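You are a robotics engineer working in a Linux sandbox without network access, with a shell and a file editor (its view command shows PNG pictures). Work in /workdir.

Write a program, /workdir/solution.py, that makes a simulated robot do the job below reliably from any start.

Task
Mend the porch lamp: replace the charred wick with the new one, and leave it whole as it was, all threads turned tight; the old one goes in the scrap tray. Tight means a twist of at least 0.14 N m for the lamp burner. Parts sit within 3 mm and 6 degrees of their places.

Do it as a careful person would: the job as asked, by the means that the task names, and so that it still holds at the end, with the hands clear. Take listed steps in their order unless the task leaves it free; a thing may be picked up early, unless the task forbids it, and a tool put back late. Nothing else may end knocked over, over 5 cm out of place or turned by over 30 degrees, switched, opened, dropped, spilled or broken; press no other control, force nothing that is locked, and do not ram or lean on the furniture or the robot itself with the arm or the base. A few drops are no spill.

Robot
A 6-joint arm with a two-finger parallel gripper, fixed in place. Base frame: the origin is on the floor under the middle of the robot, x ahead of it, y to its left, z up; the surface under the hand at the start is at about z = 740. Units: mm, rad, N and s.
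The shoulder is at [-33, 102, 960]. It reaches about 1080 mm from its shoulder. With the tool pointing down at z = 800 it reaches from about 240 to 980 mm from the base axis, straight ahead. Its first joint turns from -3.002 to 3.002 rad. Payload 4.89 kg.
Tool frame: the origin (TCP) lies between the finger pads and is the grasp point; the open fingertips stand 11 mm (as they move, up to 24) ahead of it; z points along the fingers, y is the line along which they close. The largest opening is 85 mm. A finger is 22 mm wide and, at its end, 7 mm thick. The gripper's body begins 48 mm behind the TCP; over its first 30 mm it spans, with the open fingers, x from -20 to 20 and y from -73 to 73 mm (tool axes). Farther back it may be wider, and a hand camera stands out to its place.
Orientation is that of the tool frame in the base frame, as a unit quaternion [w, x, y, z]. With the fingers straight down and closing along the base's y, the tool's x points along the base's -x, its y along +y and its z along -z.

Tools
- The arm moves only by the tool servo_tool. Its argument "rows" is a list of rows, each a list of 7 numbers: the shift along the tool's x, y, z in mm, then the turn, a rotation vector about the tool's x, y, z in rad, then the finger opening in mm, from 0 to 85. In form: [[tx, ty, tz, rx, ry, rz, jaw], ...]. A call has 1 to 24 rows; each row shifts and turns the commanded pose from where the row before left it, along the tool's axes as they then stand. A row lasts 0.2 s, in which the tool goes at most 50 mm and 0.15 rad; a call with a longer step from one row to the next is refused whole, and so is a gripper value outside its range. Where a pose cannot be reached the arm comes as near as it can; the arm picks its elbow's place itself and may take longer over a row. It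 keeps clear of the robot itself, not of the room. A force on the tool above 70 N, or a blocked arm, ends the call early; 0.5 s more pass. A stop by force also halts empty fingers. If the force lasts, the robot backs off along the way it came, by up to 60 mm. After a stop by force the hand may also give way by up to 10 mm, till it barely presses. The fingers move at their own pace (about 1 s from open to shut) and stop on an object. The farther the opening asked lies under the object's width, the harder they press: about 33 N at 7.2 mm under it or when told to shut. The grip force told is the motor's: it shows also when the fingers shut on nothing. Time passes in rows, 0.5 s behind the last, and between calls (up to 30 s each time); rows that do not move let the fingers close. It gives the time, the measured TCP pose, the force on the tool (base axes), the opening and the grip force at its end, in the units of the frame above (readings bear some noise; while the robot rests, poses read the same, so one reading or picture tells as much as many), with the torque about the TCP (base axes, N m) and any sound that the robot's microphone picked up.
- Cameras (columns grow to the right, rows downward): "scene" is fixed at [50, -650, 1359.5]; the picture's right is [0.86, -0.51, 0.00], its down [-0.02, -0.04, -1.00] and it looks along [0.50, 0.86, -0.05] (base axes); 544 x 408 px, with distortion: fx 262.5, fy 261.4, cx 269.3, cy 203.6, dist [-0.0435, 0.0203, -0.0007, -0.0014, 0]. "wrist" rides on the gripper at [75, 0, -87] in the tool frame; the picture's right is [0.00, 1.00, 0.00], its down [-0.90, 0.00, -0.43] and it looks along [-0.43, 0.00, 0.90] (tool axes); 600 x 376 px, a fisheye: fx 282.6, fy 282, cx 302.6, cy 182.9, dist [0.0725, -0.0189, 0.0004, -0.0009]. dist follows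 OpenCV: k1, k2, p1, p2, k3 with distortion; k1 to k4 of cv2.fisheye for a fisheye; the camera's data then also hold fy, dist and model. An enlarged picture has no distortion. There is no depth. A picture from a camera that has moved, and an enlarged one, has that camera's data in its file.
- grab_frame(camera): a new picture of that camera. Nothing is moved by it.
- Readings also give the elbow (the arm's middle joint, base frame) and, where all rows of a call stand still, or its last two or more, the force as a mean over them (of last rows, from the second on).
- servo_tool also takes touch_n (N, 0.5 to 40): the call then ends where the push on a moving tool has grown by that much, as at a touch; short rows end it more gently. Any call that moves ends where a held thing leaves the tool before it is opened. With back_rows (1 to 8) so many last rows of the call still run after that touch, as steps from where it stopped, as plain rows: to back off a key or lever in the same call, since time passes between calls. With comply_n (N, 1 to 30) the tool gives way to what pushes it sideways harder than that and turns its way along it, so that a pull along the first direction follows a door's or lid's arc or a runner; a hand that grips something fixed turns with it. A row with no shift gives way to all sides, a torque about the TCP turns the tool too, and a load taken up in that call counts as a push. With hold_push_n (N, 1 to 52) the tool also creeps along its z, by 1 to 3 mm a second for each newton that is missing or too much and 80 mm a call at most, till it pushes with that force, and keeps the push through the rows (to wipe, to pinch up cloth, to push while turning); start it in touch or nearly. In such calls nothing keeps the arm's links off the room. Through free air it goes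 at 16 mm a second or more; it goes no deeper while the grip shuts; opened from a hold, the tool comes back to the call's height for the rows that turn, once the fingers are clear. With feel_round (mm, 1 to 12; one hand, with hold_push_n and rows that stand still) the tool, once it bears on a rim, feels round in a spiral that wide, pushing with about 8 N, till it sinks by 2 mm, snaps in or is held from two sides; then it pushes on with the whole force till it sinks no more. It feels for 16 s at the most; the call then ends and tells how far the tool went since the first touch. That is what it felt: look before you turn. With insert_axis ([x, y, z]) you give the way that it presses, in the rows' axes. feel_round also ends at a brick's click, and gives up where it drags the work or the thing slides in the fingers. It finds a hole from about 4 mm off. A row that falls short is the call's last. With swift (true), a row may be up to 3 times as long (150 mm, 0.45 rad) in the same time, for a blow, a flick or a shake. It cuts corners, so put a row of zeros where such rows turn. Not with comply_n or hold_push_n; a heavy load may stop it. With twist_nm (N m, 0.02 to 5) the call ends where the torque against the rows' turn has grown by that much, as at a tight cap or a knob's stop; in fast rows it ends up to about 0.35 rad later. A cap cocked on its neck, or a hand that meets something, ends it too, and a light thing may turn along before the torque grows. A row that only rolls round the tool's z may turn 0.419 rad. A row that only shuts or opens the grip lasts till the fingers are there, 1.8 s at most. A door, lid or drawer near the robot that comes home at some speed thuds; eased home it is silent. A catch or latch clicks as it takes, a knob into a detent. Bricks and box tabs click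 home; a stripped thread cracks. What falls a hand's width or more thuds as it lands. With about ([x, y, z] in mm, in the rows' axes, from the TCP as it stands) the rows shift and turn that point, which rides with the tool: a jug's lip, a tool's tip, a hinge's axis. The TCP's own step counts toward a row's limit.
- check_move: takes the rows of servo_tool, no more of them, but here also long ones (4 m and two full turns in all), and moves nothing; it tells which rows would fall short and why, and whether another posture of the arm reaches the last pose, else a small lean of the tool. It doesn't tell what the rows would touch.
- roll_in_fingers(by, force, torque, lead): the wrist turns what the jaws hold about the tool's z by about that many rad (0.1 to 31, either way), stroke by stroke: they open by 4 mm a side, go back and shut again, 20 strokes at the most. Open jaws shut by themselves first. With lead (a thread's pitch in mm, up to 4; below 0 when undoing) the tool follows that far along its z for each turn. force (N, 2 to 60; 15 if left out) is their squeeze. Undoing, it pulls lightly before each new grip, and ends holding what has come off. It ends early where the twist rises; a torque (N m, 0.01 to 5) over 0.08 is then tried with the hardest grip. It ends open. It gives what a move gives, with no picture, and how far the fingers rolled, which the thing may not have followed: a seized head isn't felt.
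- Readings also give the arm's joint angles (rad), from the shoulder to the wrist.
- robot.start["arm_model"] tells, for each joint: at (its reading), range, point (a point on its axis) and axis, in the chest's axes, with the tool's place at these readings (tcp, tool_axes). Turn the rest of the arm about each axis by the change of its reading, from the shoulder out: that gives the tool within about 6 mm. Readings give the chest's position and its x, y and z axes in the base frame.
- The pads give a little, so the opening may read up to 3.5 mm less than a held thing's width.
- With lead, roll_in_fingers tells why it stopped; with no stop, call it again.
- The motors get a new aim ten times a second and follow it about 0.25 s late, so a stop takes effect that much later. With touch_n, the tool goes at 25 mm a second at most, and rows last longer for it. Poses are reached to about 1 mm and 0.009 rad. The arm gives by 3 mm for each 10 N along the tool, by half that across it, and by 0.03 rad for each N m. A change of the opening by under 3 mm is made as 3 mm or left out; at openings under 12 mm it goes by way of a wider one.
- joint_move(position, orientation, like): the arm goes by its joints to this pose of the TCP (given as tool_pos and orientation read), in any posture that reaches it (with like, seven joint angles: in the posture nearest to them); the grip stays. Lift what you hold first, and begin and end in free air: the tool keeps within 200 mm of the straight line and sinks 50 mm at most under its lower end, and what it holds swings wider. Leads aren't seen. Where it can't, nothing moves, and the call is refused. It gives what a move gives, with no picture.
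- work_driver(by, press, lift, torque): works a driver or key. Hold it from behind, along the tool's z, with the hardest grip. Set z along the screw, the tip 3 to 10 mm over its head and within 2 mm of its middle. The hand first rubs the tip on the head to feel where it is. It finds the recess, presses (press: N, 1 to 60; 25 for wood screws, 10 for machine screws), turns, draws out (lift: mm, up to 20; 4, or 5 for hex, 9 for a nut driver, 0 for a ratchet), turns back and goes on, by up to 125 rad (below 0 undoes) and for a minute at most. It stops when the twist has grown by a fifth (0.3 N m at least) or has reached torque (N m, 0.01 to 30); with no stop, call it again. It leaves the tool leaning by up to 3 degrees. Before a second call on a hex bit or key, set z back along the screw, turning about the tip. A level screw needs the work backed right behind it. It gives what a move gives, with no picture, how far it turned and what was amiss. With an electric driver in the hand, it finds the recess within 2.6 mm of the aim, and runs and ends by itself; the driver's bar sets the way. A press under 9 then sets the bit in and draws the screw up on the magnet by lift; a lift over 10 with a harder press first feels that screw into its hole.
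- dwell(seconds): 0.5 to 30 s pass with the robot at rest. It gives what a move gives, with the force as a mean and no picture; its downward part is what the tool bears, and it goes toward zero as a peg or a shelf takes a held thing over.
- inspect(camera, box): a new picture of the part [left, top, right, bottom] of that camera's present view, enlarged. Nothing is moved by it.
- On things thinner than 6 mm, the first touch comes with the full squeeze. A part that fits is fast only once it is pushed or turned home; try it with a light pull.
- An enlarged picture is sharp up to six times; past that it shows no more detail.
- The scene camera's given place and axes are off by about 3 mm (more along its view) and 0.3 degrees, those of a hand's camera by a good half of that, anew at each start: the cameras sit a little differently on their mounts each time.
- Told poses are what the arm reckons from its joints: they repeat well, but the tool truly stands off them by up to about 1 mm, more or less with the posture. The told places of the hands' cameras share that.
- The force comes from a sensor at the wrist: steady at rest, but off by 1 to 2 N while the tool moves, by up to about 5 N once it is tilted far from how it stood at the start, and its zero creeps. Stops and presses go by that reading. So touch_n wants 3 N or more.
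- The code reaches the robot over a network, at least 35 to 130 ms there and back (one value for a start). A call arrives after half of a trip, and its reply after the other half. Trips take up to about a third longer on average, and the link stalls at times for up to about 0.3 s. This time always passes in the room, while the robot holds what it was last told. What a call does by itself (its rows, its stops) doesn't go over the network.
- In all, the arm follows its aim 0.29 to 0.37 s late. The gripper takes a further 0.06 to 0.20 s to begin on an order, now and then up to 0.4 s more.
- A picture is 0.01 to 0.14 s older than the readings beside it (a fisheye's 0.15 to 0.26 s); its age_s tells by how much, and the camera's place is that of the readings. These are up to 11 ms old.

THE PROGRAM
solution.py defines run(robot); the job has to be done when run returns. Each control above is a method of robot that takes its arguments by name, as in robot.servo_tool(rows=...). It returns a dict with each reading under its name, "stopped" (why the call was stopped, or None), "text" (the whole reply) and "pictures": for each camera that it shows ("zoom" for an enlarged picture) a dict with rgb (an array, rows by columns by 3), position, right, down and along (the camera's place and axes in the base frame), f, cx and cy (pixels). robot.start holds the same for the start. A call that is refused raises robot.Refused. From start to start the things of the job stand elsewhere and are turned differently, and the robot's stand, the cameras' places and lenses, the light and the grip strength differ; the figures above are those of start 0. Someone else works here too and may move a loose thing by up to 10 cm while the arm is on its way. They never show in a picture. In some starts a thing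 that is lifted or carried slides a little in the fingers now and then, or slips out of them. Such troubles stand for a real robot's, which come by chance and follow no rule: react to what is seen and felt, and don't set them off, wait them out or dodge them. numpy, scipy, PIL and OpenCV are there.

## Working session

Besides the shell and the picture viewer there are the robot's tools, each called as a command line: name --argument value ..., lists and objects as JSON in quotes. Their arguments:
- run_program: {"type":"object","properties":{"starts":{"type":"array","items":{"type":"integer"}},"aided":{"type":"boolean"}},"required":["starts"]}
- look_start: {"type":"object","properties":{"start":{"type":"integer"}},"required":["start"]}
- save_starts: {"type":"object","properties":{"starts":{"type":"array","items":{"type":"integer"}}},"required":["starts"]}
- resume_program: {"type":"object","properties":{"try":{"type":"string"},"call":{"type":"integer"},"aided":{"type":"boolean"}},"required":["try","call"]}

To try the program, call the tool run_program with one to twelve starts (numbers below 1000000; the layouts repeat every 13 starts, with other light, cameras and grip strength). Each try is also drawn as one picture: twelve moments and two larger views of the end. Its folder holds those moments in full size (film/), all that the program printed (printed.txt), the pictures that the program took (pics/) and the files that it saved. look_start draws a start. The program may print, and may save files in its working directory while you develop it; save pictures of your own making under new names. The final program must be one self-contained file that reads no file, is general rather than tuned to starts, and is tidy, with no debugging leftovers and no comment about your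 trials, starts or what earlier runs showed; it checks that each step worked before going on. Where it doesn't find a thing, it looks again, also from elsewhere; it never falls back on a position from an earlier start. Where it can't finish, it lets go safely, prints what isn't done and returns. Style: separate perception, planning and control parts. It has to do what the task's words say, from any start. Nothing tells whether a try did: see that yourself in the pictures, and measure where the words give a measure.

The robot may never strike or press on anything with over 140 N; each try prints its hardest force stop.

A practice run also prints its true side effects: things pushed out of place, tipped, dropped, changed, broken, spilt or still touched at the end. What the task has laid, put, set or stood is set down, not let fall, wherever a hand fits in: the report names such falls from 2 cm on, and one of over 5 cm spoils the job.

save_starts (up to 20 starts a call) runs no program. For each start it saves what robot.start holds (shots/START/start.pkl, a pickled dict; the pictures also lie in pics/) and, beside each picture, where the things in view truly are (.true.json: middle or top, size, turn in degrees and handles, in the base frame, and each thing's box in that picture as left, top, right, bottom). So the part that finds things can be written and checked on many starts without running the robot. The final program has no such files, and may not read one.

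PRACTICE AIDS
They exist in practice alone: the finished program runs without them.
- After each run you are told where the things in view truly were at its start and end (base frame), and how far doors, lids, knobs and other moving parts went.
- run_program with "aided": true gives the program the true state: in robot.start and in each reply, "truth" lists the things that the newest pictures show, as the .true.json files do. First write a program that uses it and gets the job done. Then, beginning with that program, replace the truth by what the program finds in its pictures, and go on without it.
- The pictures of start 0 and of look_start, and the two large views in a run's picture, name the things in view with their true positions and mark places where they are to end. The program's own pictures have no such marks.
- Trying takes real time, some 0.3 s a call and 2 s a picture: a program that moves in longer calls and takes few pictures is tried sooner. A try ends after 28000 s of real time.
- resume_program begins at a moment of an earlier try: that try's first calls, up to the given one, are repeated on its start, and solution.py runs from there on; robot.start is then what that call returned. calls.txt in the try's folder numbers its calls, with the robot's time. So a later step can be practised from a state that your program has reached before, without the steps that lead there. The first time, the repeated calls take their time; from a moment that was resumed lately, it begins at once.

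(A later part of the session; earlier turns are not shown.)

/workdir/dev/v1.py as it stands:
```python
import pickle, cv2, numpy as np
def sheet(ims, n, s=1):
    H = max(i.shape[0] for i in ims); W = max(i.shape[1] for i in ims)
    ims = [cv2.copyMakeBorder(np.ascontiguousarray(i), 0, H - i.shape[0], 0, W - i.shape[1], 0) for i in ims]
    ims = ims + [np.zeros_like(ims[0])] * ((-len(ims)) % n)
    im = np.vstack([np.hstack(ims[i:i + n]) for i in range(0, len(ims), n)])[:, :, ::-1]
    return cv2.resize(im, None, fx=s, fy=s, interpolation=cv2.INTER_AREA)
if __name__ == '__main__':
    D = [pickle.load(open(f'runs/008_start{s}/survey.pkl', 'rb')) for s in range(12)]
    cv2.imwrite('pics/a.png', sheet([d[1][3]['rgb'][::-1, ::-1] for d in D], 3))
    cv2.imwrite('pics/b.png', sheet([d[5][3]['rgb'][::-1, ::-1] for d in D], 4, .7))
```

```bash
cd /workdir && cat src/40_control.py src/50_job.py
```

```text
# ======================================================================================
# Control: the arm, the jaws and the hand camera
# ======================================================================================

STILL = [0.0] * 6


class Arm:
    """Moves the hand in base coordinates and keeps track of what it holds.

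    Rows count from the commanded pose, which a load parts from the measured one; so both are kept.
    """

    def __init__(self, robot):
        self.robot = robot
        self.workspace = Workspace(robot.start)
        self.jaw = 85.0
        self.load = None                  # the held body, in tool axes
        self.mount_error = np.zeros(3)
        self._read(robot.start)
        self.aim_pos, self.aim_rot = self.pos, self.rot
        self._lens = picture = robot.start["pictures"]["wrist"]
        self._camera_axes = np.array([picture[way] for way in ("right", "down", "along")]) @ self.rot

    def _read(self, reply):
        self.pos = np.array(reply["tool_pos"], float)
        self.rot = Rotation.from_quat(np.roll(reply["orientation"], -1)).as_matrix()
        self.gap = float(reply["finger_gap"])
        self.force = np.array(reply.get("mean force", reply["wrist_force"]), float)
        self.twist = float(reply["moment"][2])

    @property
    def hand(self):
        return Hand(self.pos, self.rot, self.gap)

    @property
    def angles(self):
        return self.workspace.angles(self.aim_pos, self.aim_rot)

    @property
    def held(self):
        return Body(self.load.part, self.pos + self.rot @ self.load.foot, self.rot @ self.load.axis)

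    def hold(self, body):
        self.load = Body(body.part, (body.foot - self.pos) @ self.rot, body.axis @ self.rot)

    def hang(self, rot=None):
        """How far the fingers or their load reach below the TCP with the hand turned so."""
        rot = self.rot if rot is None else rot
        lows = [Hand(np.zeros(3), rot, min(self.gap, self.jaw)).lowest]
        if self.load:
            lows.append(self.load.turned(rot, np.zeros(3)).lowest)
        return -min(lows)

    def _servo(self, rows, **options):
        """Run rows; tells why they were stopped, if they were."""
        for first in range(0, len(rows), 24):
            batch = np.array(rows[first:first + 24], float)
            reply = self.robot.servo_tool(rows=[[*row, self.jaw] for row in batch.tolist()], **options)
            self._read(reply)
            for row in batch:
                self.aim_pos = self.aim_pos + self.aim_rot @ row[:3]
                self.aim_rot = self.aim_rot @ turn(row[3:])
            if reply["stopped"] or "hold_push_n" in options:
                self.aim_pos, self.aim_rot = self.pos, self.rot
            if self.load and self.gap < self.jaw + 2:
                lost, self.load = self.held, None
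                raise Slipped(lost)
            if reply["stopped"]:
                return reply["stopped"]
        return None

    def _rows(self, pos, rot, step):
        start, end = self.angles, self.workspace.angles(pos, rot)
        way = pos - self.aim_pos
        count = int(max(np.linalg.norm(way) / step, np.linalg.norm(end - start) / 0.13)) + 1
        rots = [tool_down(*angles) for angles in np.linspace(start, end, count + 1)]
        return [[*(way / count @ before), *Rotation.from_matrix(before.T @ after).as_rotvec()]
                for before, after in zip(rots, rots[1:])]

    def move(self, pos, rot=None, step=35.0):
        """Go straight through free air."""
        rot = self.aim_rot if rot is None else rot
        for _ in range(2):
            stopped = self._servo(self._rows(pos, rot, step) + [STILL])
            miss = np.linalg.norm(pos - self.pos)
            if stopped:
                raise Trouble(f"the hand was stopped on its way: {stopped}")
            share = 0.3 if miss < 1.2 else 1.0
            self.aim_pos = pos + share * (self.pos - pos)
            self.aim_rot = rot @ turn(share * Rotation.from_matrix(rot.T @ self.rot).as_rotvec())
            if miss < 1.2:
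                return
        if miss > 6:
            raise Trouble("a place is out of reach")

    def rise(self, z):
        if z > self.aim_pos[2] + 1:
            self.move(self.workspace.clamp(at_height(self.aim_pos, z), self.aim_rot), step=20)

    def strain(self, shift):
        """Shift the aim whether or not the hand can follow; tells the force."""
        self._servo([[*(shift @ self.aim_rot), 0.0, 0.0, 0.0], STILL, STILL, STILL])
        return self.force

    def feel(self, pos, step, force):
        """Go straight, slowly, until something is touched; tells whether it was."""
        start, rot = self.aim_pos, self.aim_rot
        touched = self._servo(self._rows(pos, rot, step), touch_n=force) is not None
        if touched:
            way = unit(pos - start)
            self.aim_pos, self.aim_rot = start + way * (way @ (self.pos - start)), rot
        return touched

    def feel_round(self, width):
        """Press down lightly and feel round for the way in."""
        self._servo([STILL] * 3, hold_push_n=8.0, feel_round=width, insert_axis=(-UP @ self.rot).tolist())

    def rest(self):
        """Stand still, for a steady reading of the force."""
        self._servo([STILL] * 3)
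        return self.force

    def set_jaw(self, opening):
        self.load, self.jaw = None, float(np.clip(opening, 0, 85))
        self._servo([STILL] * 2)

    def grip(self, body):
        part = body.part
        self.set_jaw(part.width - part.squeeze)
        if not -3 < self.gap - part.width < 4:
            self.set_jaw(part.width + 22)
            raise Trouble(f"the jaws did not close on the {part.name}")
        self.hold(body)

    def release(self):
        self.set_jaw(self.load.part.width + 18)

    def roll(self, angle, lead=0.0, step=0.3, **options):
        """Turn about the tool's axis and advance by lead for each turn; tells of a stop."""
        count = int(abs(angle) / step) + 1
        row = [0.0, 0.0, lead * angle / (2 * np.pi * count), 0.0, 0.0, angle / count]
        return self._servo([row] * count, **options) is not None

    def look(self):
        self.rest()
        picture = self.robot.grab_frame(camera="wrist")["pictures"]["wrist"]
        return View(picture, self.hand, self.mount_error)

    def zoom(self, point, radius):
        """An enlarged picture of what lies within radius of a point."""
        self.rest()
        axes = self._camera_axes @ self.rot.T
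        ahead = axes @ (point - self.pos - self.rot @ Hand.CAMERA) - self.mount_error
        size = np.array(self._lens["rgb"].shape[1::-1])
        half = np.clip(self._lens["f"] * np.arctan2(radius, np.linalg.norm(ahead)), 45, 165)
        centre = np.clip(lens(self._lens, ahead), half, size - half)
        box = [int(edge) for edge in (*(centre - half), *(centre + half))]
        picture = self.robot.inspect(camera="wrist", box=box)["pictures"]["zoom"]
        return View(picture, self.hand, self.mount_error)

# ======================================================================================
# The job
# ======================================================================================

STROKE = np.radians(300)    # a whole number of the burner's flats
TIGHT = 0.24                # N m at the wrist, of which the thread's friction takes a little


class Job:
    def __init__(self, robot):
        self.arm = Arm(robot)
        self.workspace = self.arm.workspace
        self.world = None

    # ---- getting about ----

    def safe_height(self, start, end, rot):
        ceiling = self.world.ceiling(start, end, 85) if self.world else TABLE_Z + 270
        return ceiling + 10 + self.arm.hang(rot)

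    def travel(self, pos, rot, jaw=None):
        """Up, across over everything on the way, and down."""
        arm = self.arm
        height = max(self.safe_height(arm.pos, pos, turned) for turned in (arm.aim_rot, rot))
        arm.rise(height)
        if jaw is not None:
            arm.jaw = jaw
        above = self.workspace.clamp(at_height(pos, max(height, pos[2])), rot)
        arm.move(above, rot)
        if np.linalg.norm(above - pos) > 0.5:
            arm.move(pos, rot, step=20)

    def hover(self, body, turned=0.0):
        """Bring the open hand above a body, to look at it."""
        height = self.world.ceiling(body.middle, body.middle, 85)
        pos = at_height(body.middle, max(height, body.highest) + 36)
        rot = tool_down(self.workspace.bearing(pos) + turned, 0.0 if turned else self.workspace.lean_for(pos))
        self.travel(self.workspace.clamp(pos, rot), rot, jaw=85.0)

    def overviews(self, bearing):
        """Wide views of the table from one place after another."""
        for aside in (0.0, 0.5, -0.5, 1.0, -1.0):
            self.travel(self.workspace.polar(bearing + aside, 480, TABLE_Z + 460),
                        tool_down(bearing + aside, 0.3))
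            yield self.arm.look()

    # ---- finding things ----

    def survey(self):
        self.world = World(self.find_lamp())
        self.calibrate()
        lamp = self.world.font.foot
        lay_out(self.world, TableMap(next(self.overviews(self.workspace.bearing(lamp))), lamp, 650),
                self.workspace)
        self.world.tray = self.search_tray()
        self.world.note(self.search_table(NEW_WICK))

    def find_lamp(self):
        for view in self.overviews(self.workspace.bearing(self.arm.pos)):
            for lead in shade_leads(view):
                shade, chimney = (Body(part, lead + part.seat * UP) for part in (SHADE, CHIMNEY))
                sighting = find_upright(self.arm.zoom(shade.middle, 120), shade, 45, [chimney])
                if sighting.score > SURE:
                    return at_height(sighting.body.foot, TABLE_Z)
        raise Trouble("the lamp was not found")

    def calibrate(self):
        """Look at the shade from three sides, to learn how the camera sits on the hand."""
        shade = self.locate(SHADE)
        views = []
        for turned in (0.0, 1.9, -1.9):
            self.hover(shade, turned)
            views.append(self.arm.zoom(shade.middle, 85))
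        self.arm.mount_error = find_mount_error(views, shade, [self.world.places[CHIMNEY]])

    def search_tray(self):
        lamp = self.world.font.foot
        for view in self.overviews(self.workspace.bearing(lamp)):
            leads = [tray for tray in tray_leads(TableMap(view, lamp, 650))
                     if apart(tray.centre, self.workspace.shoulder) < 1050]
            if leads:
                return leads[0]
        raise Trouble("the scrap tray was not found")

    def search_table(self, part):
        lamp = self.world.font.foot
        for view in self.overviews(self.workspace.bearing(lamp)):
            for lead in sorted(wick_leads(TableMap(view, lamp, 650)), key=lambda lead: apart(lead, lamp)):
                sighting = find_loose(self.arm.zoom(lead, 60), part, lead, 36, self.world.bodies(part))
                if sighting.score > SURE:
                    return sighting.body
        raise Trouble(f"the {part.name} was not found")

    def recognise(self, guess, half):
        """Look for a part within half of where it was last seen."""
        part, world = guess.part, self.world
        view = self.arm.zoom(guess.middle, max(part.radius, 0.35 * part.height) + half + 5)
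        blockers = [body for body in world.bodies(part) if apart(body.middle, guess.middle) < 200]
        if self.arm.load:
            blockers.append(self.arm.held)
        if part is FONT or world.on_lamp(guess):
            return find_upright(view, guess, half, blockers)
        return find_loose(view, part, guess.middle, half, blockers)

    def locate(self, part):
        """Go and look where a part is now."""
        body = self.world.places[part]
        for _ in range(4):
            self.hover(body)
            sighting = self.recognise(body, 18)
            if sighting.score > SURE:
                self.world.note(sighting.body)
                return sighting.body
            sighting = self.recognise(body, 126)
            body = sighting.body if sighting.score > SURE else self.search_table(part)
            self.world.note(body)
        raise Trouble(f"the {part.name} was not found")

    def check_load(self):
        """Look how the held part sits between the pads."""
        held = self.arm.held
        view = self.arm.zoom(held.middle, max(held.part.radius, 0.35 * held.part.height) + 22)
        sighting = find_in_hand(view, held)
        if sighting.score > SURE:
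            self.arm.hold(sighting.body)

    # ---- taking and setting down ----

    def take(self, body, hand):
        """Come down round a part and close on it."""
        arm = self.arm
        self.travel(at_height(hand.pos, self.safe_height(hand.pos, hand.pos, hand.rot) + 2),
                    hand.rot, hand.gap)
        if arm.feel(hand.pos, 4.0, 6.0) and arm.pos[2] > hand.pos[2] + 3:
            raise Trouble(f"something is in the way of the {body.part.name}")
        arm.grip(body)
        del self.world.places[body.part]

    def lift(self):
        """Raise the held part straight up, clear of what it stood on."""
        arm = self.arm
        clear = at_height(arm.pos, self.world.ceiling(arm.pos, arm.pos, 0) + 8 + arm.hang())
        if clear[2] > arm.pos[2] and arm.feel(clear, 4.0, 9.0):
            raise Trouble(f"the {arm.load.part.name} does not come free")

    def pick(self, body, bound_for):
        """Take a part, with as much lean as it needs to be lifted here and lowered there."""
        height = max(self.world.ceiling(body.middle, body.middle, 0), body.highest) + 15 + body.part.grip
        lean = max(self.workspace.lean_for(at_height(body.middle, height)),
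                   self.workspace.lean_for(bound_for + body.part.grip * UP))
        self.take(body, plan_grasp(self.world, self.workspace, body, lean))
        self.lift()

    def let_go(self):
        arm = self.arm
        body = self.world.places[arm.load.part] = arm.held
        arm.release()
        arm.rise(body.highest + 10 + arm.hang())

    def lower(self, pos, floor=TABLE_Z):
        """Lower the held part at this place until it rests on the floor there, and let go."""
        arm = self.arm
        down = at_height(pos, floor + arm.hang())
        if arm.pos[2] > down[2] + 55:
            arm.move(down + 45 * UP, step=20)
        touched = arm.feel(down + 5 * UP, 3.0, 4.0) or arm.feel(down - 12 * UP, 1.0, 3.5)
        if not touched or abs(arm.pos[2] - down[2]) > 11:
            raise Trouble(f"the {arm.load.part.name} does not come to rest as it should")
        self.let_go()

    def stand(self, spot, floor=TABLE_Z):
        """Carry the held part to a spot and stand it there."""
        arm, heading = self.arm, self.workspace.bearing(spot)
        above = at_height(spot, self.world.ceiling(spot, spot, 85) + 20)
        self.travel(*upright_pose(arm.load, above, heading))
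        self.check_load()
        bias = arm.hand.off_centre(arm.held)    # the jaws centre what they hold, so this is the camera's
        arm.mount_error = arm.mount_error - [0.7 * bias, 0.0, 0.0]
        pos, rot = upright_pose(arm.load, above, heading)
        arm.move(pos, rot)
        self.lower(pos, floor)

    def turn_over(self, body):
        """One move toward standing a part up: to the site, foot outward, then a quarter turn."""
        arm, site = self.arm, self.world.site
        heading = self.workspace.bearing(site) + SITE_HEADING
        skew = wrap(np.arctan2(-body.axis[1], -body.axis[0]) - heading) if body.lying else 0.0
        if apart(body.middle, site) < 30 and abs(skew) < 0.3:
            self.take(body, grasp_at(body, heading + skew, SITE_LEANS[0]))
            arm.rise(arm.pos[2] + body.part.height + 10)
            self.check_load()
            goal = UP if body.lying else -level(heading + skew)
            rot = tool_down(heading + skew, SITE_LEANS[1])
            arm.move(arm.pos, turn_between(rot @ arm.load.axis, goal) @ rot)
            self.lower(arm.pos)
            arm.move(arm.pos + 40 * UP, tool_down(heading))
            return
        self.pick(body, site)
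        now, lean, _ = arm.angles
        bearing = self.workspace.bearing(site)
        wanted = np.clip(wrap(now - skew - bearing + 0.2) - 0.2, *HEADING_RANGE) if body.lying else 0.0
        rot = tool_down(bearing + wanted, lean)
        pos = at_height(site - rot @ arm.load.middle, self.safe_height(site, site, rot))
        self.travel(pos, rot)
        self.lower(pos)

    # ---- at the lamp ----

    def sight_lamp(self):
        """With a part in hand, stop beside the lamp and look where its top is."""
        arm, world = self.arm, self.world
        for _ in range(3):
            lamp = world.font.foot
            top = next(world.places[part] for part in (CHIMNEY, BURNER, FONT)
                       if part is FONT or part in [body.part for body in world.fitted()]
                       ) if BURNER in [body.part for body in world.fitted()] else world.font
            radius, bearing = apart(lamp, self.workspace.shoulder), self.workspace.bearing(lamp)
            beside = self.workspace.polar(bearing - (arm.load.part.radius + 50) / radius, radius,
                                          world.ceiling(lamp, lamp, 0) + 14)
            self.travel(*upright_pose(arm.load, beside, bearing))
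            for half in (12, 126):
                sighting = self.recognise(top, half)
                if sighting.score > SURE:
                    world.move_lamp(sighting.body.foot)
                    if half < 20:
                        return
                    break
        raise Trouble("the lamp is not to be seen where it was")

    def insert(self):
        """Lower the held part onto the lamp's axis, down to its seat or its thread."""
        arm, world, part = self.arm, self.world, self.arm.load.part
        self.sight_lamp()
        lamp = world.font.foot
        entry = at_height(lamp, world.ceiling(lamp, lamp, 0) + 8)
        seat = world.seated(part).foot
        allowed = 4 * THREAD_PITCH + 1.5 if part is BURNER else 2.5
        for _ in range(2):
            self.check_load()
            pos, rot = upright_pose(arm.load, entry, self.workspace.bearing(lamp))
            arm.move(pos, rot, step=20)
        bottom = pos[2] + seat[2] - entry[2] - 8
        for _ in range(3):
            touched = arm.feel(at_height(arm.aim_pos, bottom), 2.0 if part is SHADE else 1.2, 5.0)
            if not touched:
                break
            if -4 < arm.held.foot[2] - seat[2] < allowed:
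                return self.let_go()
            arm.feel_round(2.5)
        self.lift()
        raise Trouble(f"the {part.name} did not go down to its seat")

    def grip_burner(self, burner, turned):
        """Close on the burner, square on its axis; tells the readings of the empty hand."""
        arm = self.arm
        hand = grasp_at(burner, self.workspace.bearing(burner.foot) + turned, 0.0)
        if np.linalg.norm(hand.pos - arm.pos) > 8:
            self.travel(at_height(hand.pos, self.safe_height(hand.pos, hand.pos, hand.rot)),
                        hand.rot, hand.gap)
            if arm.feel(hand.pos, 4.0, 6.0):
                raise Trouble("something is in the way of the lamp burner")
        else:
            arm.roll(arm.angles[0] - self.workspace.angles(hand.pos, hand.rot)[0], step=0.4)
        arm.move(hand.pos, hand.rot)
        free = arm.rest(), arm.twist
        arm.grip(burner)
        return free

    def end_stroke(self, burner):
        """Open on the burner, which has stayed on the lamp's axis."""
        burner = self.world.places[BURNER] = replace(burner, foot=at_height(burner.foot, self.arm.held.foot[2]))
        self.arm.release()
        return burner

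    def unscrew(self, burner):
        """Undo the burner stroke by stroke until a light pull lifts it."""
        arm = self.arm
        for _ in range(8):
            free_force, _ = self.grip_burner(burner, HEADING_RANGE[0] + 0.03)
            if arm.roll(-STROKE, THREAD_PITCH, twist_nm=1.0):
                arm.release()
                raise Trouble("the lamp burner does not turn")
            start = arm.aim_pos
            if all((free_force - arm.strain(1.2 * UP))[2] < 3.5 for _ in range(4)):
                del self.world.places[BURNER]
                return self.lift()
            arm.strain(start - arm.aim_pos)
            burner = self.end_stroke(burner)
        raise Trouble("the lamp burner does not come off its thread")

    def tighten(self, burner):
        """Run the burner down its thread and pull it tight."""
        arm = self.arm
        seat = self.world.seated(BURNER).foot[2]
        for _ in range(9):
            _, free_twist = self.grip_burner(burner, HEADING_RANGE[0] + 0.03 + STROKE)
            stopped = arm.roll(STROKE, step=0.22, hold_push_n=5.0, twist_nm=0.12)
            twist = 0.0
            while stopped and twist < TIGHT and arm.angles[0] > self.workspace.bearing(arm.pos) + HEADING_RANGE[0]:
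                arm.roll(0.05, THREAD_PITCH)
                twist = abs(arm.twist - free_twist)
            burner = self.end_stroke(burner)
            if twist >= TIGHT:
                if burner.foot[2] > seat + 2:
                    raise Trouble("the lamp burner binds before it is down")
                return
        raise Trouble("the lamp burner does not get tight")

    # ---- the steps; each one looks, acts, and tells whether nothing was left to do ----

    def take_off(self, part):
        if not self.arm.load:
            body = self.locate(part)
            if not self.world.on_lamp(body):
                return True
            if part is BURNER:
                self.unscrew(body)
            else:
                self.pick(body, self.world.spots[part])
        self.stand(self.world.spots[part])
        return False

    def scrap(self, part):
        world = self.world
        if not self.arm.load:
            body = self.locate(part)
            if world.in_tray(body):
                return True
            self.pick(body, world.tray.centre + 50 * UP)
        self.stand(world.tray.centre, TABLE_Z + TRAY_FLOOR)
        return False

    def put_on(self, part):
        if not self.arm.load:
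            body = self.locate(part)
            if self.world.on_lamp(body):
                if part is BURNER:
                    self.tighten(body)
                return True
            if not body.upright:
                self.turn_over(body)
                return False
            self.pick(body, at_height(self.world.font.foot,
                                      self.world.ceiling(self.world.font.foot, self.world.font.foot, 0) + 20))
        self.insert()
        return False

    def persist(self, step, *parts):
        """Repeat a step until a look shows it done."""
        last = Trouble("it did not get done")
        for _ in range(9):
            try:
                if step(*parts):
                    return
            except Trouble as trouble:
                print(f"Trying again: {trouble}.")
                last = trouble
                if isinstance(trouble, Slipped):
                    self.world.places[trouble.body.part] = trouble.body
        raise last


def run(robot):
    job = Job(robot)
    job.survey()
    for part in STACK[::-1]:
        job.persist(job.take_off, part)
    job.persist(job.scrap, OLD_WICK)
    for part in (NEW_WICK, *STACK):
        job.persist(job.put_on, part)
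    job.travel(job.workspace.polar(job.workspace.bearing(job.arm.pos), 480, TABLE_Z + 400), job.arm.rot)
```

```bash
cd /workdir && ls src dev runs; cat src/0*.py; cat dev/hook.py dev/lib.py dev/ov.py dev/build.sh
```

```text
dev:
base.py
build.sh
cat.py
core0.py
geo.py
hook.py
lib.py
ov.py
prof.py
t1.py
t2.py
t3.py
t4.py
t5.py
t6.py
v1.py

runs:
002_start0
003_start0
004_start0
005_start0
006_start0
007_start0
008_start0
008_start1
008_start10
008_start11
008_start2
008_start3
008_start4
008_start5
008_start6
008_start7
008_start8
008_start9
009_start1
010_start0
010_start1
010_start2

src:
10_shapes.py
20_percept.py
25_survey.py
30_plan.py
40_control.py
50_job.py


# ---------------- DEV HOOK ----------------
import pickle as _pk, time as _tm, traceback as _tb
np.set_printoptions(precision=2, suppress=True, linewidth=200)
_run = run
_LOG = []
class _Spy:
    def __init__(s, r): s.r = r; s.start = r.start; s.Refused = r.Refused; s.n = 0; s.truth = None
    def __getattr__(s, name):
        def call(**kw):
            o = getattr(s.r, name)(**kw); s.n += 1
            if name == 'servo_tool':
                rows = np.array(kw['rows']); opt = {k: v for k, v in kw.items() if k != 'rows'}
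                print(f"   {s.n:3d} t{o['time']:.0f} n{len(rows)} d{rows[:, :3].sum(0).round(1)} r{rows[:, 5].sum():.2f} j{rows[-1, 6]:.0f} {opt or ''} -> {o['tool_pos']} F{o.get('mean force', o['wrist_force'])} Mz{o['moment'][2]} g{o['finger_gap']}/{o['gripper_force']} {o['stopped'] or ''}")
            else:
                s.truth = o.get('truth'); print(f"   {s.n:3d} {name} {kw.get('box', '')}")
            return o
        return call
def _wrap(name):
    f = globals()[name]
    def g(view, *a, **k):
        t = _tm.process_time(); r = f(view, *a, **k)
        if isinstance(r, Sighting):
            b = r.body; tr = [x for x in (_S.truth or []) if x['name'] in (b.part.name, 'lamp ' + b.part.name)]
            print(f"  * {name} {b.part.name} mid {b.middle} foot_z {b.foot[2]:.1f} ax {b.axis.round(3).tolist()} sup {r.support:.2f} view {r.in_view:.2f} ({_tm.process_time() - t:.1f}s)",
                  f"tool {((b.foot - view.hand.pos) @ view.hand.rot)}" if name == 'find_in_hand' else '', f"TRUE {tr[0]['centre']} yaw {tr[0]['yaw']} tilt {tr[0]['tilt']}" if tr else '')
            _LOG.append(dict(n=_S.n, fn=name, pic={k: v for k, v in view.picture.items() if k != 'rgb'}, hand=(view.hand.pos, view.hand.rot, view.hand.gap), mount=view.mount_error, part=b.part.name, foot=b.foot, axis=b.axis, sup=r.support, in_view=r.in_view, truth=_S.truth))
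        else: print('  *', name, r if not isinstance(r, Body) else r.axis)
        return r
    globals()[name] = g
for _n in ('find_upright', 'find_lying', 'find_in_hand', 'find_mount_error', 'foot_first'): _wrap(_n)
def _trace(name):
    f = getattr(Job, name)
    def g(self, *a, **k):
        print('#', name, *[x.name if isinstance(x, Part) else x.part.name if isinstance(x, Body) else '' for x in a]); return f(self, *a, **k)
    setattr(Job, name, g)
for _n in ('take_off', 'scrap', 'put_on', 'pick', 'stand', 'turn_over', 'insert', 'unscrew', 'tighten', 'search_table', 'calibrate'): _trace(_n)
def run(robot):
    global _S
    _S = _Spy(robot)
    try: _run(_S)
    except Exception: print(_tb.format_exc())
    _pk.dump(_LOG, open('log.pkl', 'wb'))
import sys, pickle, glob, json, time, re
sys.path.insert(0, '/workdir/dev')
from v1 import sheet
exec(''.join(open(f).read() for f in sorted(glob.glob('/workdir/src/*.py'))))
def overlay(view, bodies, blockers=(), text=''):
    im = np.clip(view.rgb, 0, 255).astype(np.uint8).copy()
    for b in bodies:
        P, T, _ = visible_outline(view, b, blockers, 1.0)
        if len(P) == 0: continue
        px, n = view.normals(P, T); off, ok = view.edges_near(px, n, 2.5)
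        ok &= abs(off) < .7 + .12 * view.scale(b.middle)
        for u, k in zip(px, ok): cv2.circle(im, tuple(np.round(u * 16).astype(int).tolist()), 20, (0, 255, 0) if k else (255, 0, 0), -1, cv2.LINE_AA, 4)
    im = im[::-1, ::-1].copy()
    cv2.putText(im, text, (4, 18), 0, .55, (255, 0, 255), 2)
    return im
def loadpic(f):
    d = json.load(open(f + '.json'))
    d = {k: (np.array(v) if isinstance(v, list) else v) for k, v in d.items()}
    d['rgb'] = cv2.imread(f + '.png')[:, :, ::-1].copy(); return d
def hand_of(pic, gap):
    A = np.array([pic['right'], pic['down'], pic['along']]); M = np.array([[0, 1, 0], [-.903, 0, -.4296], [-.4296, 0, .903]])
    R = A.T @ M
    return Hand(pic['position'] - R @ Hand.CAMERA, R, gap)
def desc(s): return f'{s.body.part.name} foot {s.body.foot.round(2)} axis {s.body.axis.round(3)} sup {s.support:.2f} view {s.in_view:.2f}'
PARTS = {p.name: p for p in (FONT, OLD_WICK, NEW_WICK, *STACK)}
PARTS.update({'burner': BURNER, 'font': FONT})
def logof(run): return pickle.load(open(f'/workdir/runs/{run}/log.pkl', 'rb'))
def view_of(run, e, mount=None):
    f = picfile(run, e['n'])
    pic = dict(e['pic']); pic['rgb'] = cv2.imread(f)[:, :, ::-1].copy()
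    return View(pic, Hand(*e['hand']), e['mount'] if mount is None else mount)
def body_of(e): return Body(PARTS[e['part']], e['foot'], e['axis'])

def picfile(run, n):
    calls = [int(l.split()[0]) for l in open(f'/workdir/runs/{run}/printed.txt') if re.match(r' +\d+ (inspect|grab_frame)', l)]
    files = sorted((f for f in glob.glob(f'/workdir/runs/{run}/pics/*.png') if '/000_' not in f), key=lambda f: int(f.split('/')[-1].split('_')[0]))
    return files[len(files) - len(calls) + calls.index(n)]
# usage: ov.py run ncols n1 n2 ...
exec(open('/workdir/dev/lib.py').read())
run = sys.argv[1]; L = logof(run); ims = []
for n in map(int, sys.argv[3:]):
    e = max([e for e in L if e['n'] == n], key=lambda e: e['sup'])
    ims.append(overlay(view_of(run, e), [body_of(e)], text=f"{n} {e['fn']} {e['sup']:.2f}"))
cv2.imwrite('/workdir/pics/a.png', sheet(ims, int(sys.argv[2])))
#!/bin/bash
cd /workdir
cat src/*.py > solution.py
[ "$1" = dev ] && cat dev/hook.py >> solution.py
python3 -c "exec(open('solution.py').read())" && wc -l solution.pycat: 'src/0*.py': No such file or directory
```

```bash
cd /workdir && sed -n 55,100p runs/010_start2/printed.txt | cut -c1-220; ls runs/010_start2; echo; grep -n -A12 "pick glass" runs/010_start0/printed.txt | cut -c1-200 | head -40
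```

```text
  * find_in_hand enamel shade mid [497.56 350.46 814.63] foot_z 790.5 ax [0.013, -0.008, 1.0] sup 0.94 view 0.85 (0.0s) tool [ 2.23 -1.36 53.52] TRUE [495.0, 351.0, 814.0] yaw -40.0 tilt 1
    44 t71 n2 d[0.4 2.3 0.5] r-0.00 j36  -> [494.0, 352.5, 844.0] F[0.1, 0.2, -0.3] Mz-0.02 g46.4/26.9 
    45 t75 n16 d[ 2.6  0.4 47.1] r0.00 j36 {'touch_n': 4.0} -> [493.9, 351.8, 797.0] F[0.8, -0.4, -0.5] Mz0.0 g46.4/26.9 
    46 t77 n17 d[ 1.   0.2 17. ] r0.00 j36 {'touch_n': 3.5} -> [494.1, 352.0, 794.6] F[0.4, 0.2, 0.8] Mz0.0 g46.4/27.6 stopped in row 6: the force on the tool changed by as much as was asked; the commanded pose now lies 
    47 t78 n2 d[0. 0. 0.] r0.00 j64  -> [494.1, 352.0, 794.6] F[0.35, 0.2, 0.17] Mz0.01 g64.9/0.0 
    48 t80 n3 d[ -1.4  -0.2 -23.4] r0.00 j64  -> [494.2, 351.7, 818.1] F[0.3, 0.0, 0.0] Mz-0.02 g64.9/0.0 
# take_off enamel shade
    49 t80 n2 d[-0.8 -2.  -7.2] r0.00 j85  -> [496.4, 350.8, 825.2] F[-0.3, -0.2, -0.4] Mz-0.03 g85.1/0.1 
    50 t82 n3 d[0. 0. 0.] r0.00 j85  -> [496.3, 350.8, 825.1] F[-0.08, -0.26, -0.37] Mz-0.04 g85.1/0.0 
    51 inspect [169, 54, 441, 325]
  * find_upright enamel shade mid [495.18 351.85 765.15] foot_z 741.1 ax [0.003, 0.001, 1.0] sup 0.96 view 1.00 (0.1s)  TRUE [494.0, 352.0, 764.0] yaw -40.0 tilt 0
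# take_off glass chimney
    52 t85 n11 d[   0.1   -0.1 -182.7] r0.00 j85  -> [495.4, 351.0, 1008.5] F[-0.2, -0.5, -0.3] Mz-0.03 g85.1/0.0 
    53 t87 n10 d[-287.5  114.7  -15.1] r-0.16 j85  -> [629.0, 631.3, 1022.3] F[-0.6, -0.6, -0.6] Mz-0.01 g85.1/0.1 
    54 t89 n3 d[0. 0. 0.] r0.00 j85  -> [629.1, 631.0, 1022.6] F[-0.51, -0.57, -0.23] Mz0.0 g85.1/0.0 
    55 inspect [209, 67, 398, 256]
  * find_upright glass chimney mid [628.58 630.79 920.51] foot_z 853.0 ax [0.006, 0.006, 1.0] sup 0.78 view 0.97 (0.7s)  TRUE [628.0, 631.0, 920.0] yaw -31.0 tilt 0
# pick glass chimney 
    56 t90 n3 d[ 2.3  0.3 10.1] r-0.00 j55  -> [627.6, 629.8, 1012.9] F[1.0, 0.8, 0.2] Mz0.02 g55.2/0.0 
    57 t93 n10 d[ 5.7 -0.  37.8] r-0.00 j55 {'touch_n': 6.0} -> [627.6, 629.7, 973.8] F[1.0, 0.2, 0.9] Mz0.0 g55.2/0.1 
    58 t95 n2 d[0. 0. 0.] r0.00 j27  -> [627.6, 629.7, 973.8] F[1.29, 0.25, 0.94] Mz0.02 g33.7/20.4 
    59 t97 n9 d[ -4.8   0.  -32.1] r-0.00 j27 {'touch_n': 9.0} -> [627.2, 629.3, 1007.3] F[0.3, -0.3, 0.0] Mz-0.02 g31.7/7.5 
# stand 
    60 t98 n2 d[-0.3 -0.  -2. ] r0.00 j27  -> [627.4, 629.3, 1008.7] F[0.9, 0.7, -0.6] Mz-0.03 g31.7/16.4 
    61 t100 n11 d[  98.3 -321.9  -14.9] r0.41 j27  -> [657.6, 545.0, 1009.0] F[0.2, 0.9, 0.1] Mz-0.03 g27.3/0.1 stopped in row 3: the held thing left the tool; the commanded pose is now the measured one
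Trying again: the glass chimney slipped out of the fingers.
# take_off glass chimney
    62 t101 n4 d[ -7.4  -0.1 -48.9] r0.00 j27  -> [657.6, 545.2, 1058.4] F[0.8, 0.2, -0.6] Mz0.0 g27.3/0.0 
    63 t103 n3 d[-1.6 -0.1 -0.7] r-0.01 j85  -> [658.9, 546.1, 1059.7] F[-0.3, -0.2, -0.5] Mz0.0 g85.1/0.1 
    64 t104 n3 d[0. 0. 0.] r0.00 j85  -> [658.9, 546.1, 1059.8] F[-0.43, -0.41, -0.51] Mz-0.01 g85.1/0.1 
    65 inspect [209, 67, 398, 255]
  * find_upright glass chimney mid [664.11 545.08 807.49] foot_z 740.0 ax [-0.001, 0.0, 1.0] sup 0.11 view 1.00 (0.1s)  TRUE [619.0, 531.0, 765.0] yaw 54.0 tilt 98
  * find_lying glass chimney mid [671.37 561.18 756.65] foot_z 756.9 ax [-0.498, -0.867, -0.003] sup 0.25 view 0.94 (0.8s)  TRUE [619.0, 531.0, 765.0] yaw 54.0 tilt 98
    66 t106 n3 d[0. 0. 0.] r0.00 j85  -> [658.9, 546.1, 1059.8] F[-0.44, -0.41, -0.53] Mz-0.01 g85.1/0.1 
    67 inspect [138, 0, 468, 330]
  * find_upright glass chimney mid [621.38 620.54 807.2 ] foot_z 739.7 ax [0.0, 0.0, 1.0] sup 0.48 view 0.40 (1.3s)  TRUE [619.0, 531.0, 765.0] yaw 54.0 tilt 98
  * find_lying glass chimney mid [685.98 552.32 758.83] foot_z 759.9 ax [-0.507, -0.862, -0.016] sup 0.36 view 1.00 (1.7s)  TRUE [619.0, 531.0, 765.0] yaw 54.0 tilt 98
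# search_table glass chimney
    68 t112 n12 d[ 306.6   61.8 -183.2] r-0.10 j85  -> [380.3, 356.9, 1199.1] F[1.7, 1.0, 0.5] Mz0.03 g85.1/0.2 
    69 t114 n2 d[-0.9 -1.  -0.7] r-0.00 j85  -> [382.1, 357.3, 1200.3] F[1.1, 1.4, -0.2] Mz0.0 g85.1/0.0 
    70 t115 n3 d[0. 0. 0.] r0.00 j85  -> [382.1, 357.2, 1200.3] F[1.16, 1.18, -0.39] Mz0.01 g85.1/0.0 
    71 grab_frame 
    72 t116 n3 d[0. 0. 0.] r0.00 j85  -> [382.1, 357.2, 1200.3] F[1.13, 1.16, -0.38] Mz0.01 g85.1/0.0 
    73 inspect [408, 124, 498, 214]
  * find_upright glass chimney mid [326.16 858.03 807.5 ] foot_z 740.0 ax [-0.0, 0.0, 1.0] sup 0.09 view 1.00 (0.2s)  TRUE [619.0, 531.0, 765.0] yaw 54.0 tilt 98
  * find_lying glass chimney mid [292.97 899.81 756.34] foot_z 756.2 ax [0.347, -0.938, 0.002] sup 0.17 view 0.93 (1.8s)  TRUE [619.0, 531.0, 765.0] yaw 54.0 tilt 98
calls.txt
film
film.png
log.pkl
pics
printed.txt
solution.py

73:# pick glass chimney 
74-    56 t87 n2 d[ 0.2  0.1 12.7] r-0.00 j55  -> [436.7, 566.9, 1010.4] F[0.3, 0.4, -0.1] Mz-0.01 g55.2/0.0 
75-    57 t90 n10 d[ 0.  -0.1 38.1] r-0.00 j55 {'touch_n': 6.0} -> [436.5, 567.0, 972.3] F[-0.9, -0.5, 0.0] Mz-0.02 g55.2/0.2 
76-    58 t92 n2 d[0. 0. 0.] r0.00 j27  -> [436.5, 567.0, 972.4] F[-0.7, -0.56, 0.23] Mz-0.02 g32.8/19.3 
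77-    59 t94 n9 d[ -0.2   0.5 -34. ] r-0.00 j27 {'touch_n': 9.0} -> [436.4, 567.2, 1006.6] F[-0.1, -0.1, -1.2] Mz-0.02 g32.8/19.5 
78-# stand 
79-    60 t96 n2 d[ 0. -0. -2.] r0.00 j27  -> [436.4, 567.2, 1008.4] F[-0.9, 0.4, -1.3] Mz-0.01 g32.8/19.1 
80-    61 t98 n7 d[ -76.  -160.1    0.3] r0.22 j27  -> [608.8, 526.3, 1008.5] F[-0.1, 0.3, -0.5] Mz-0.02 g32.8/18.9 
81-    62 t99 n6 d[ 0.1  0.1 98.1] r-0.00 j27  -> [609.3, 526.1, 910.2] F[0.4, 0.1, 0.4] Mz0.0 g32.8/18.8 
82-    63 t101 n3 d[0. 0. 0.] r0.00 j27  -> [609.2, 526.1, 910.0] F[0.33, -0.01, 0.04] Mz-0.01 g32.8/19.4 
83-    64 inspect [179, 79, 412, 312]
84-  * find_in_hand glass chimney mid [609.19 525.3  857.62] foot_z 790.1 ax [-0.001, 0.005, 1.0] sup 0.79 view 0.85 (1.3s) tool [  0.36  -0.52 119.88] TRUE [610.0, 526.0, 858.0] yaw 9.0 tilt 0
85-    65 t103 n2 d[ 0.  -0.3  0.3] r-0.00 j27  -> [609.2, 526.0, 910.0] F[0.6, 0.3, 0.0] Mz-0.01 g32.8/19.3 
--
403:# pick glass chimney 
404-   317 t534 n2 d[ 0.1 -0.1 12.8] r0.00 j55  -> [610.2, 526.9, 898.5] F[-0.6, -0.1, 0.0] Mz0.01 g55.2/0.1 
405-   318 t536 n10 d[ 0.2 -0.1 38.1] r-0.00 j55 {'touch_n': 6.0} -> [610.1, 526.4, 860.3] F[-0.9, 0.5, 0.2] Mz0.01 g55.2/0.0 
406-   319 t538 n2 d[0. 0. 0.] r0.00 j27  -> [610.1, 526.4, 860.3] F[-1.01, 0.62, 0.1] Mz0.0 g32.8/19.7 
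407-   320 t541 n10 d[ -0.4   0.  -38.2] r0.00 j27 {'touch_n': 9.0} -> [610.2, 526.6, 898.0] F[-0.5, -0.2, -0.6] Mz0.0 g32.8/19.7 
408-# insert
409-   321 t543 n7 d[  -0.1   -0.  -109.5] r0.00 j27  -> [609.9, 526.3, 1007.2] F[-0.3, 0.2, -0.5] Mz0.0 g32.8/19.6 
410-   322 t545 n5 d[77.8 79.6 -4.3] r-0.22 j27  -> [498.6, 521.4, 1011.6] F[0.7, 0.4, -0.8] Mz-0.02 g32.8/19.5 
411-   323 t546 n3 d[0. 0. 0.] r0.00 j27  -> [498.8, 521.4, 1011.6] F[0.67, 0.4, -0.47] Mz-0.01 g32.8/19.2 
412-   324 inspect [334, 95, 424, 185]
413-  * find_upright burner mid [436.54 566.73 841.28] foot_z 818.8 ax [-0.001, -0.003, 1.0] sup 0.93 view 0.92 (0.1s)  TRUE [437.0, 567.0, 841.0] yaw 6.0 tilt 0
414-   325 t547 n3 d[0. 0. 0.] r0.00 j27  -> [498.7, 521.4, 1011.6] F[0.64, 0.42, -0.49] Mz-0.02 g32.8/19.5 
415-   326 inspect [179, 79, 412, 312]
```

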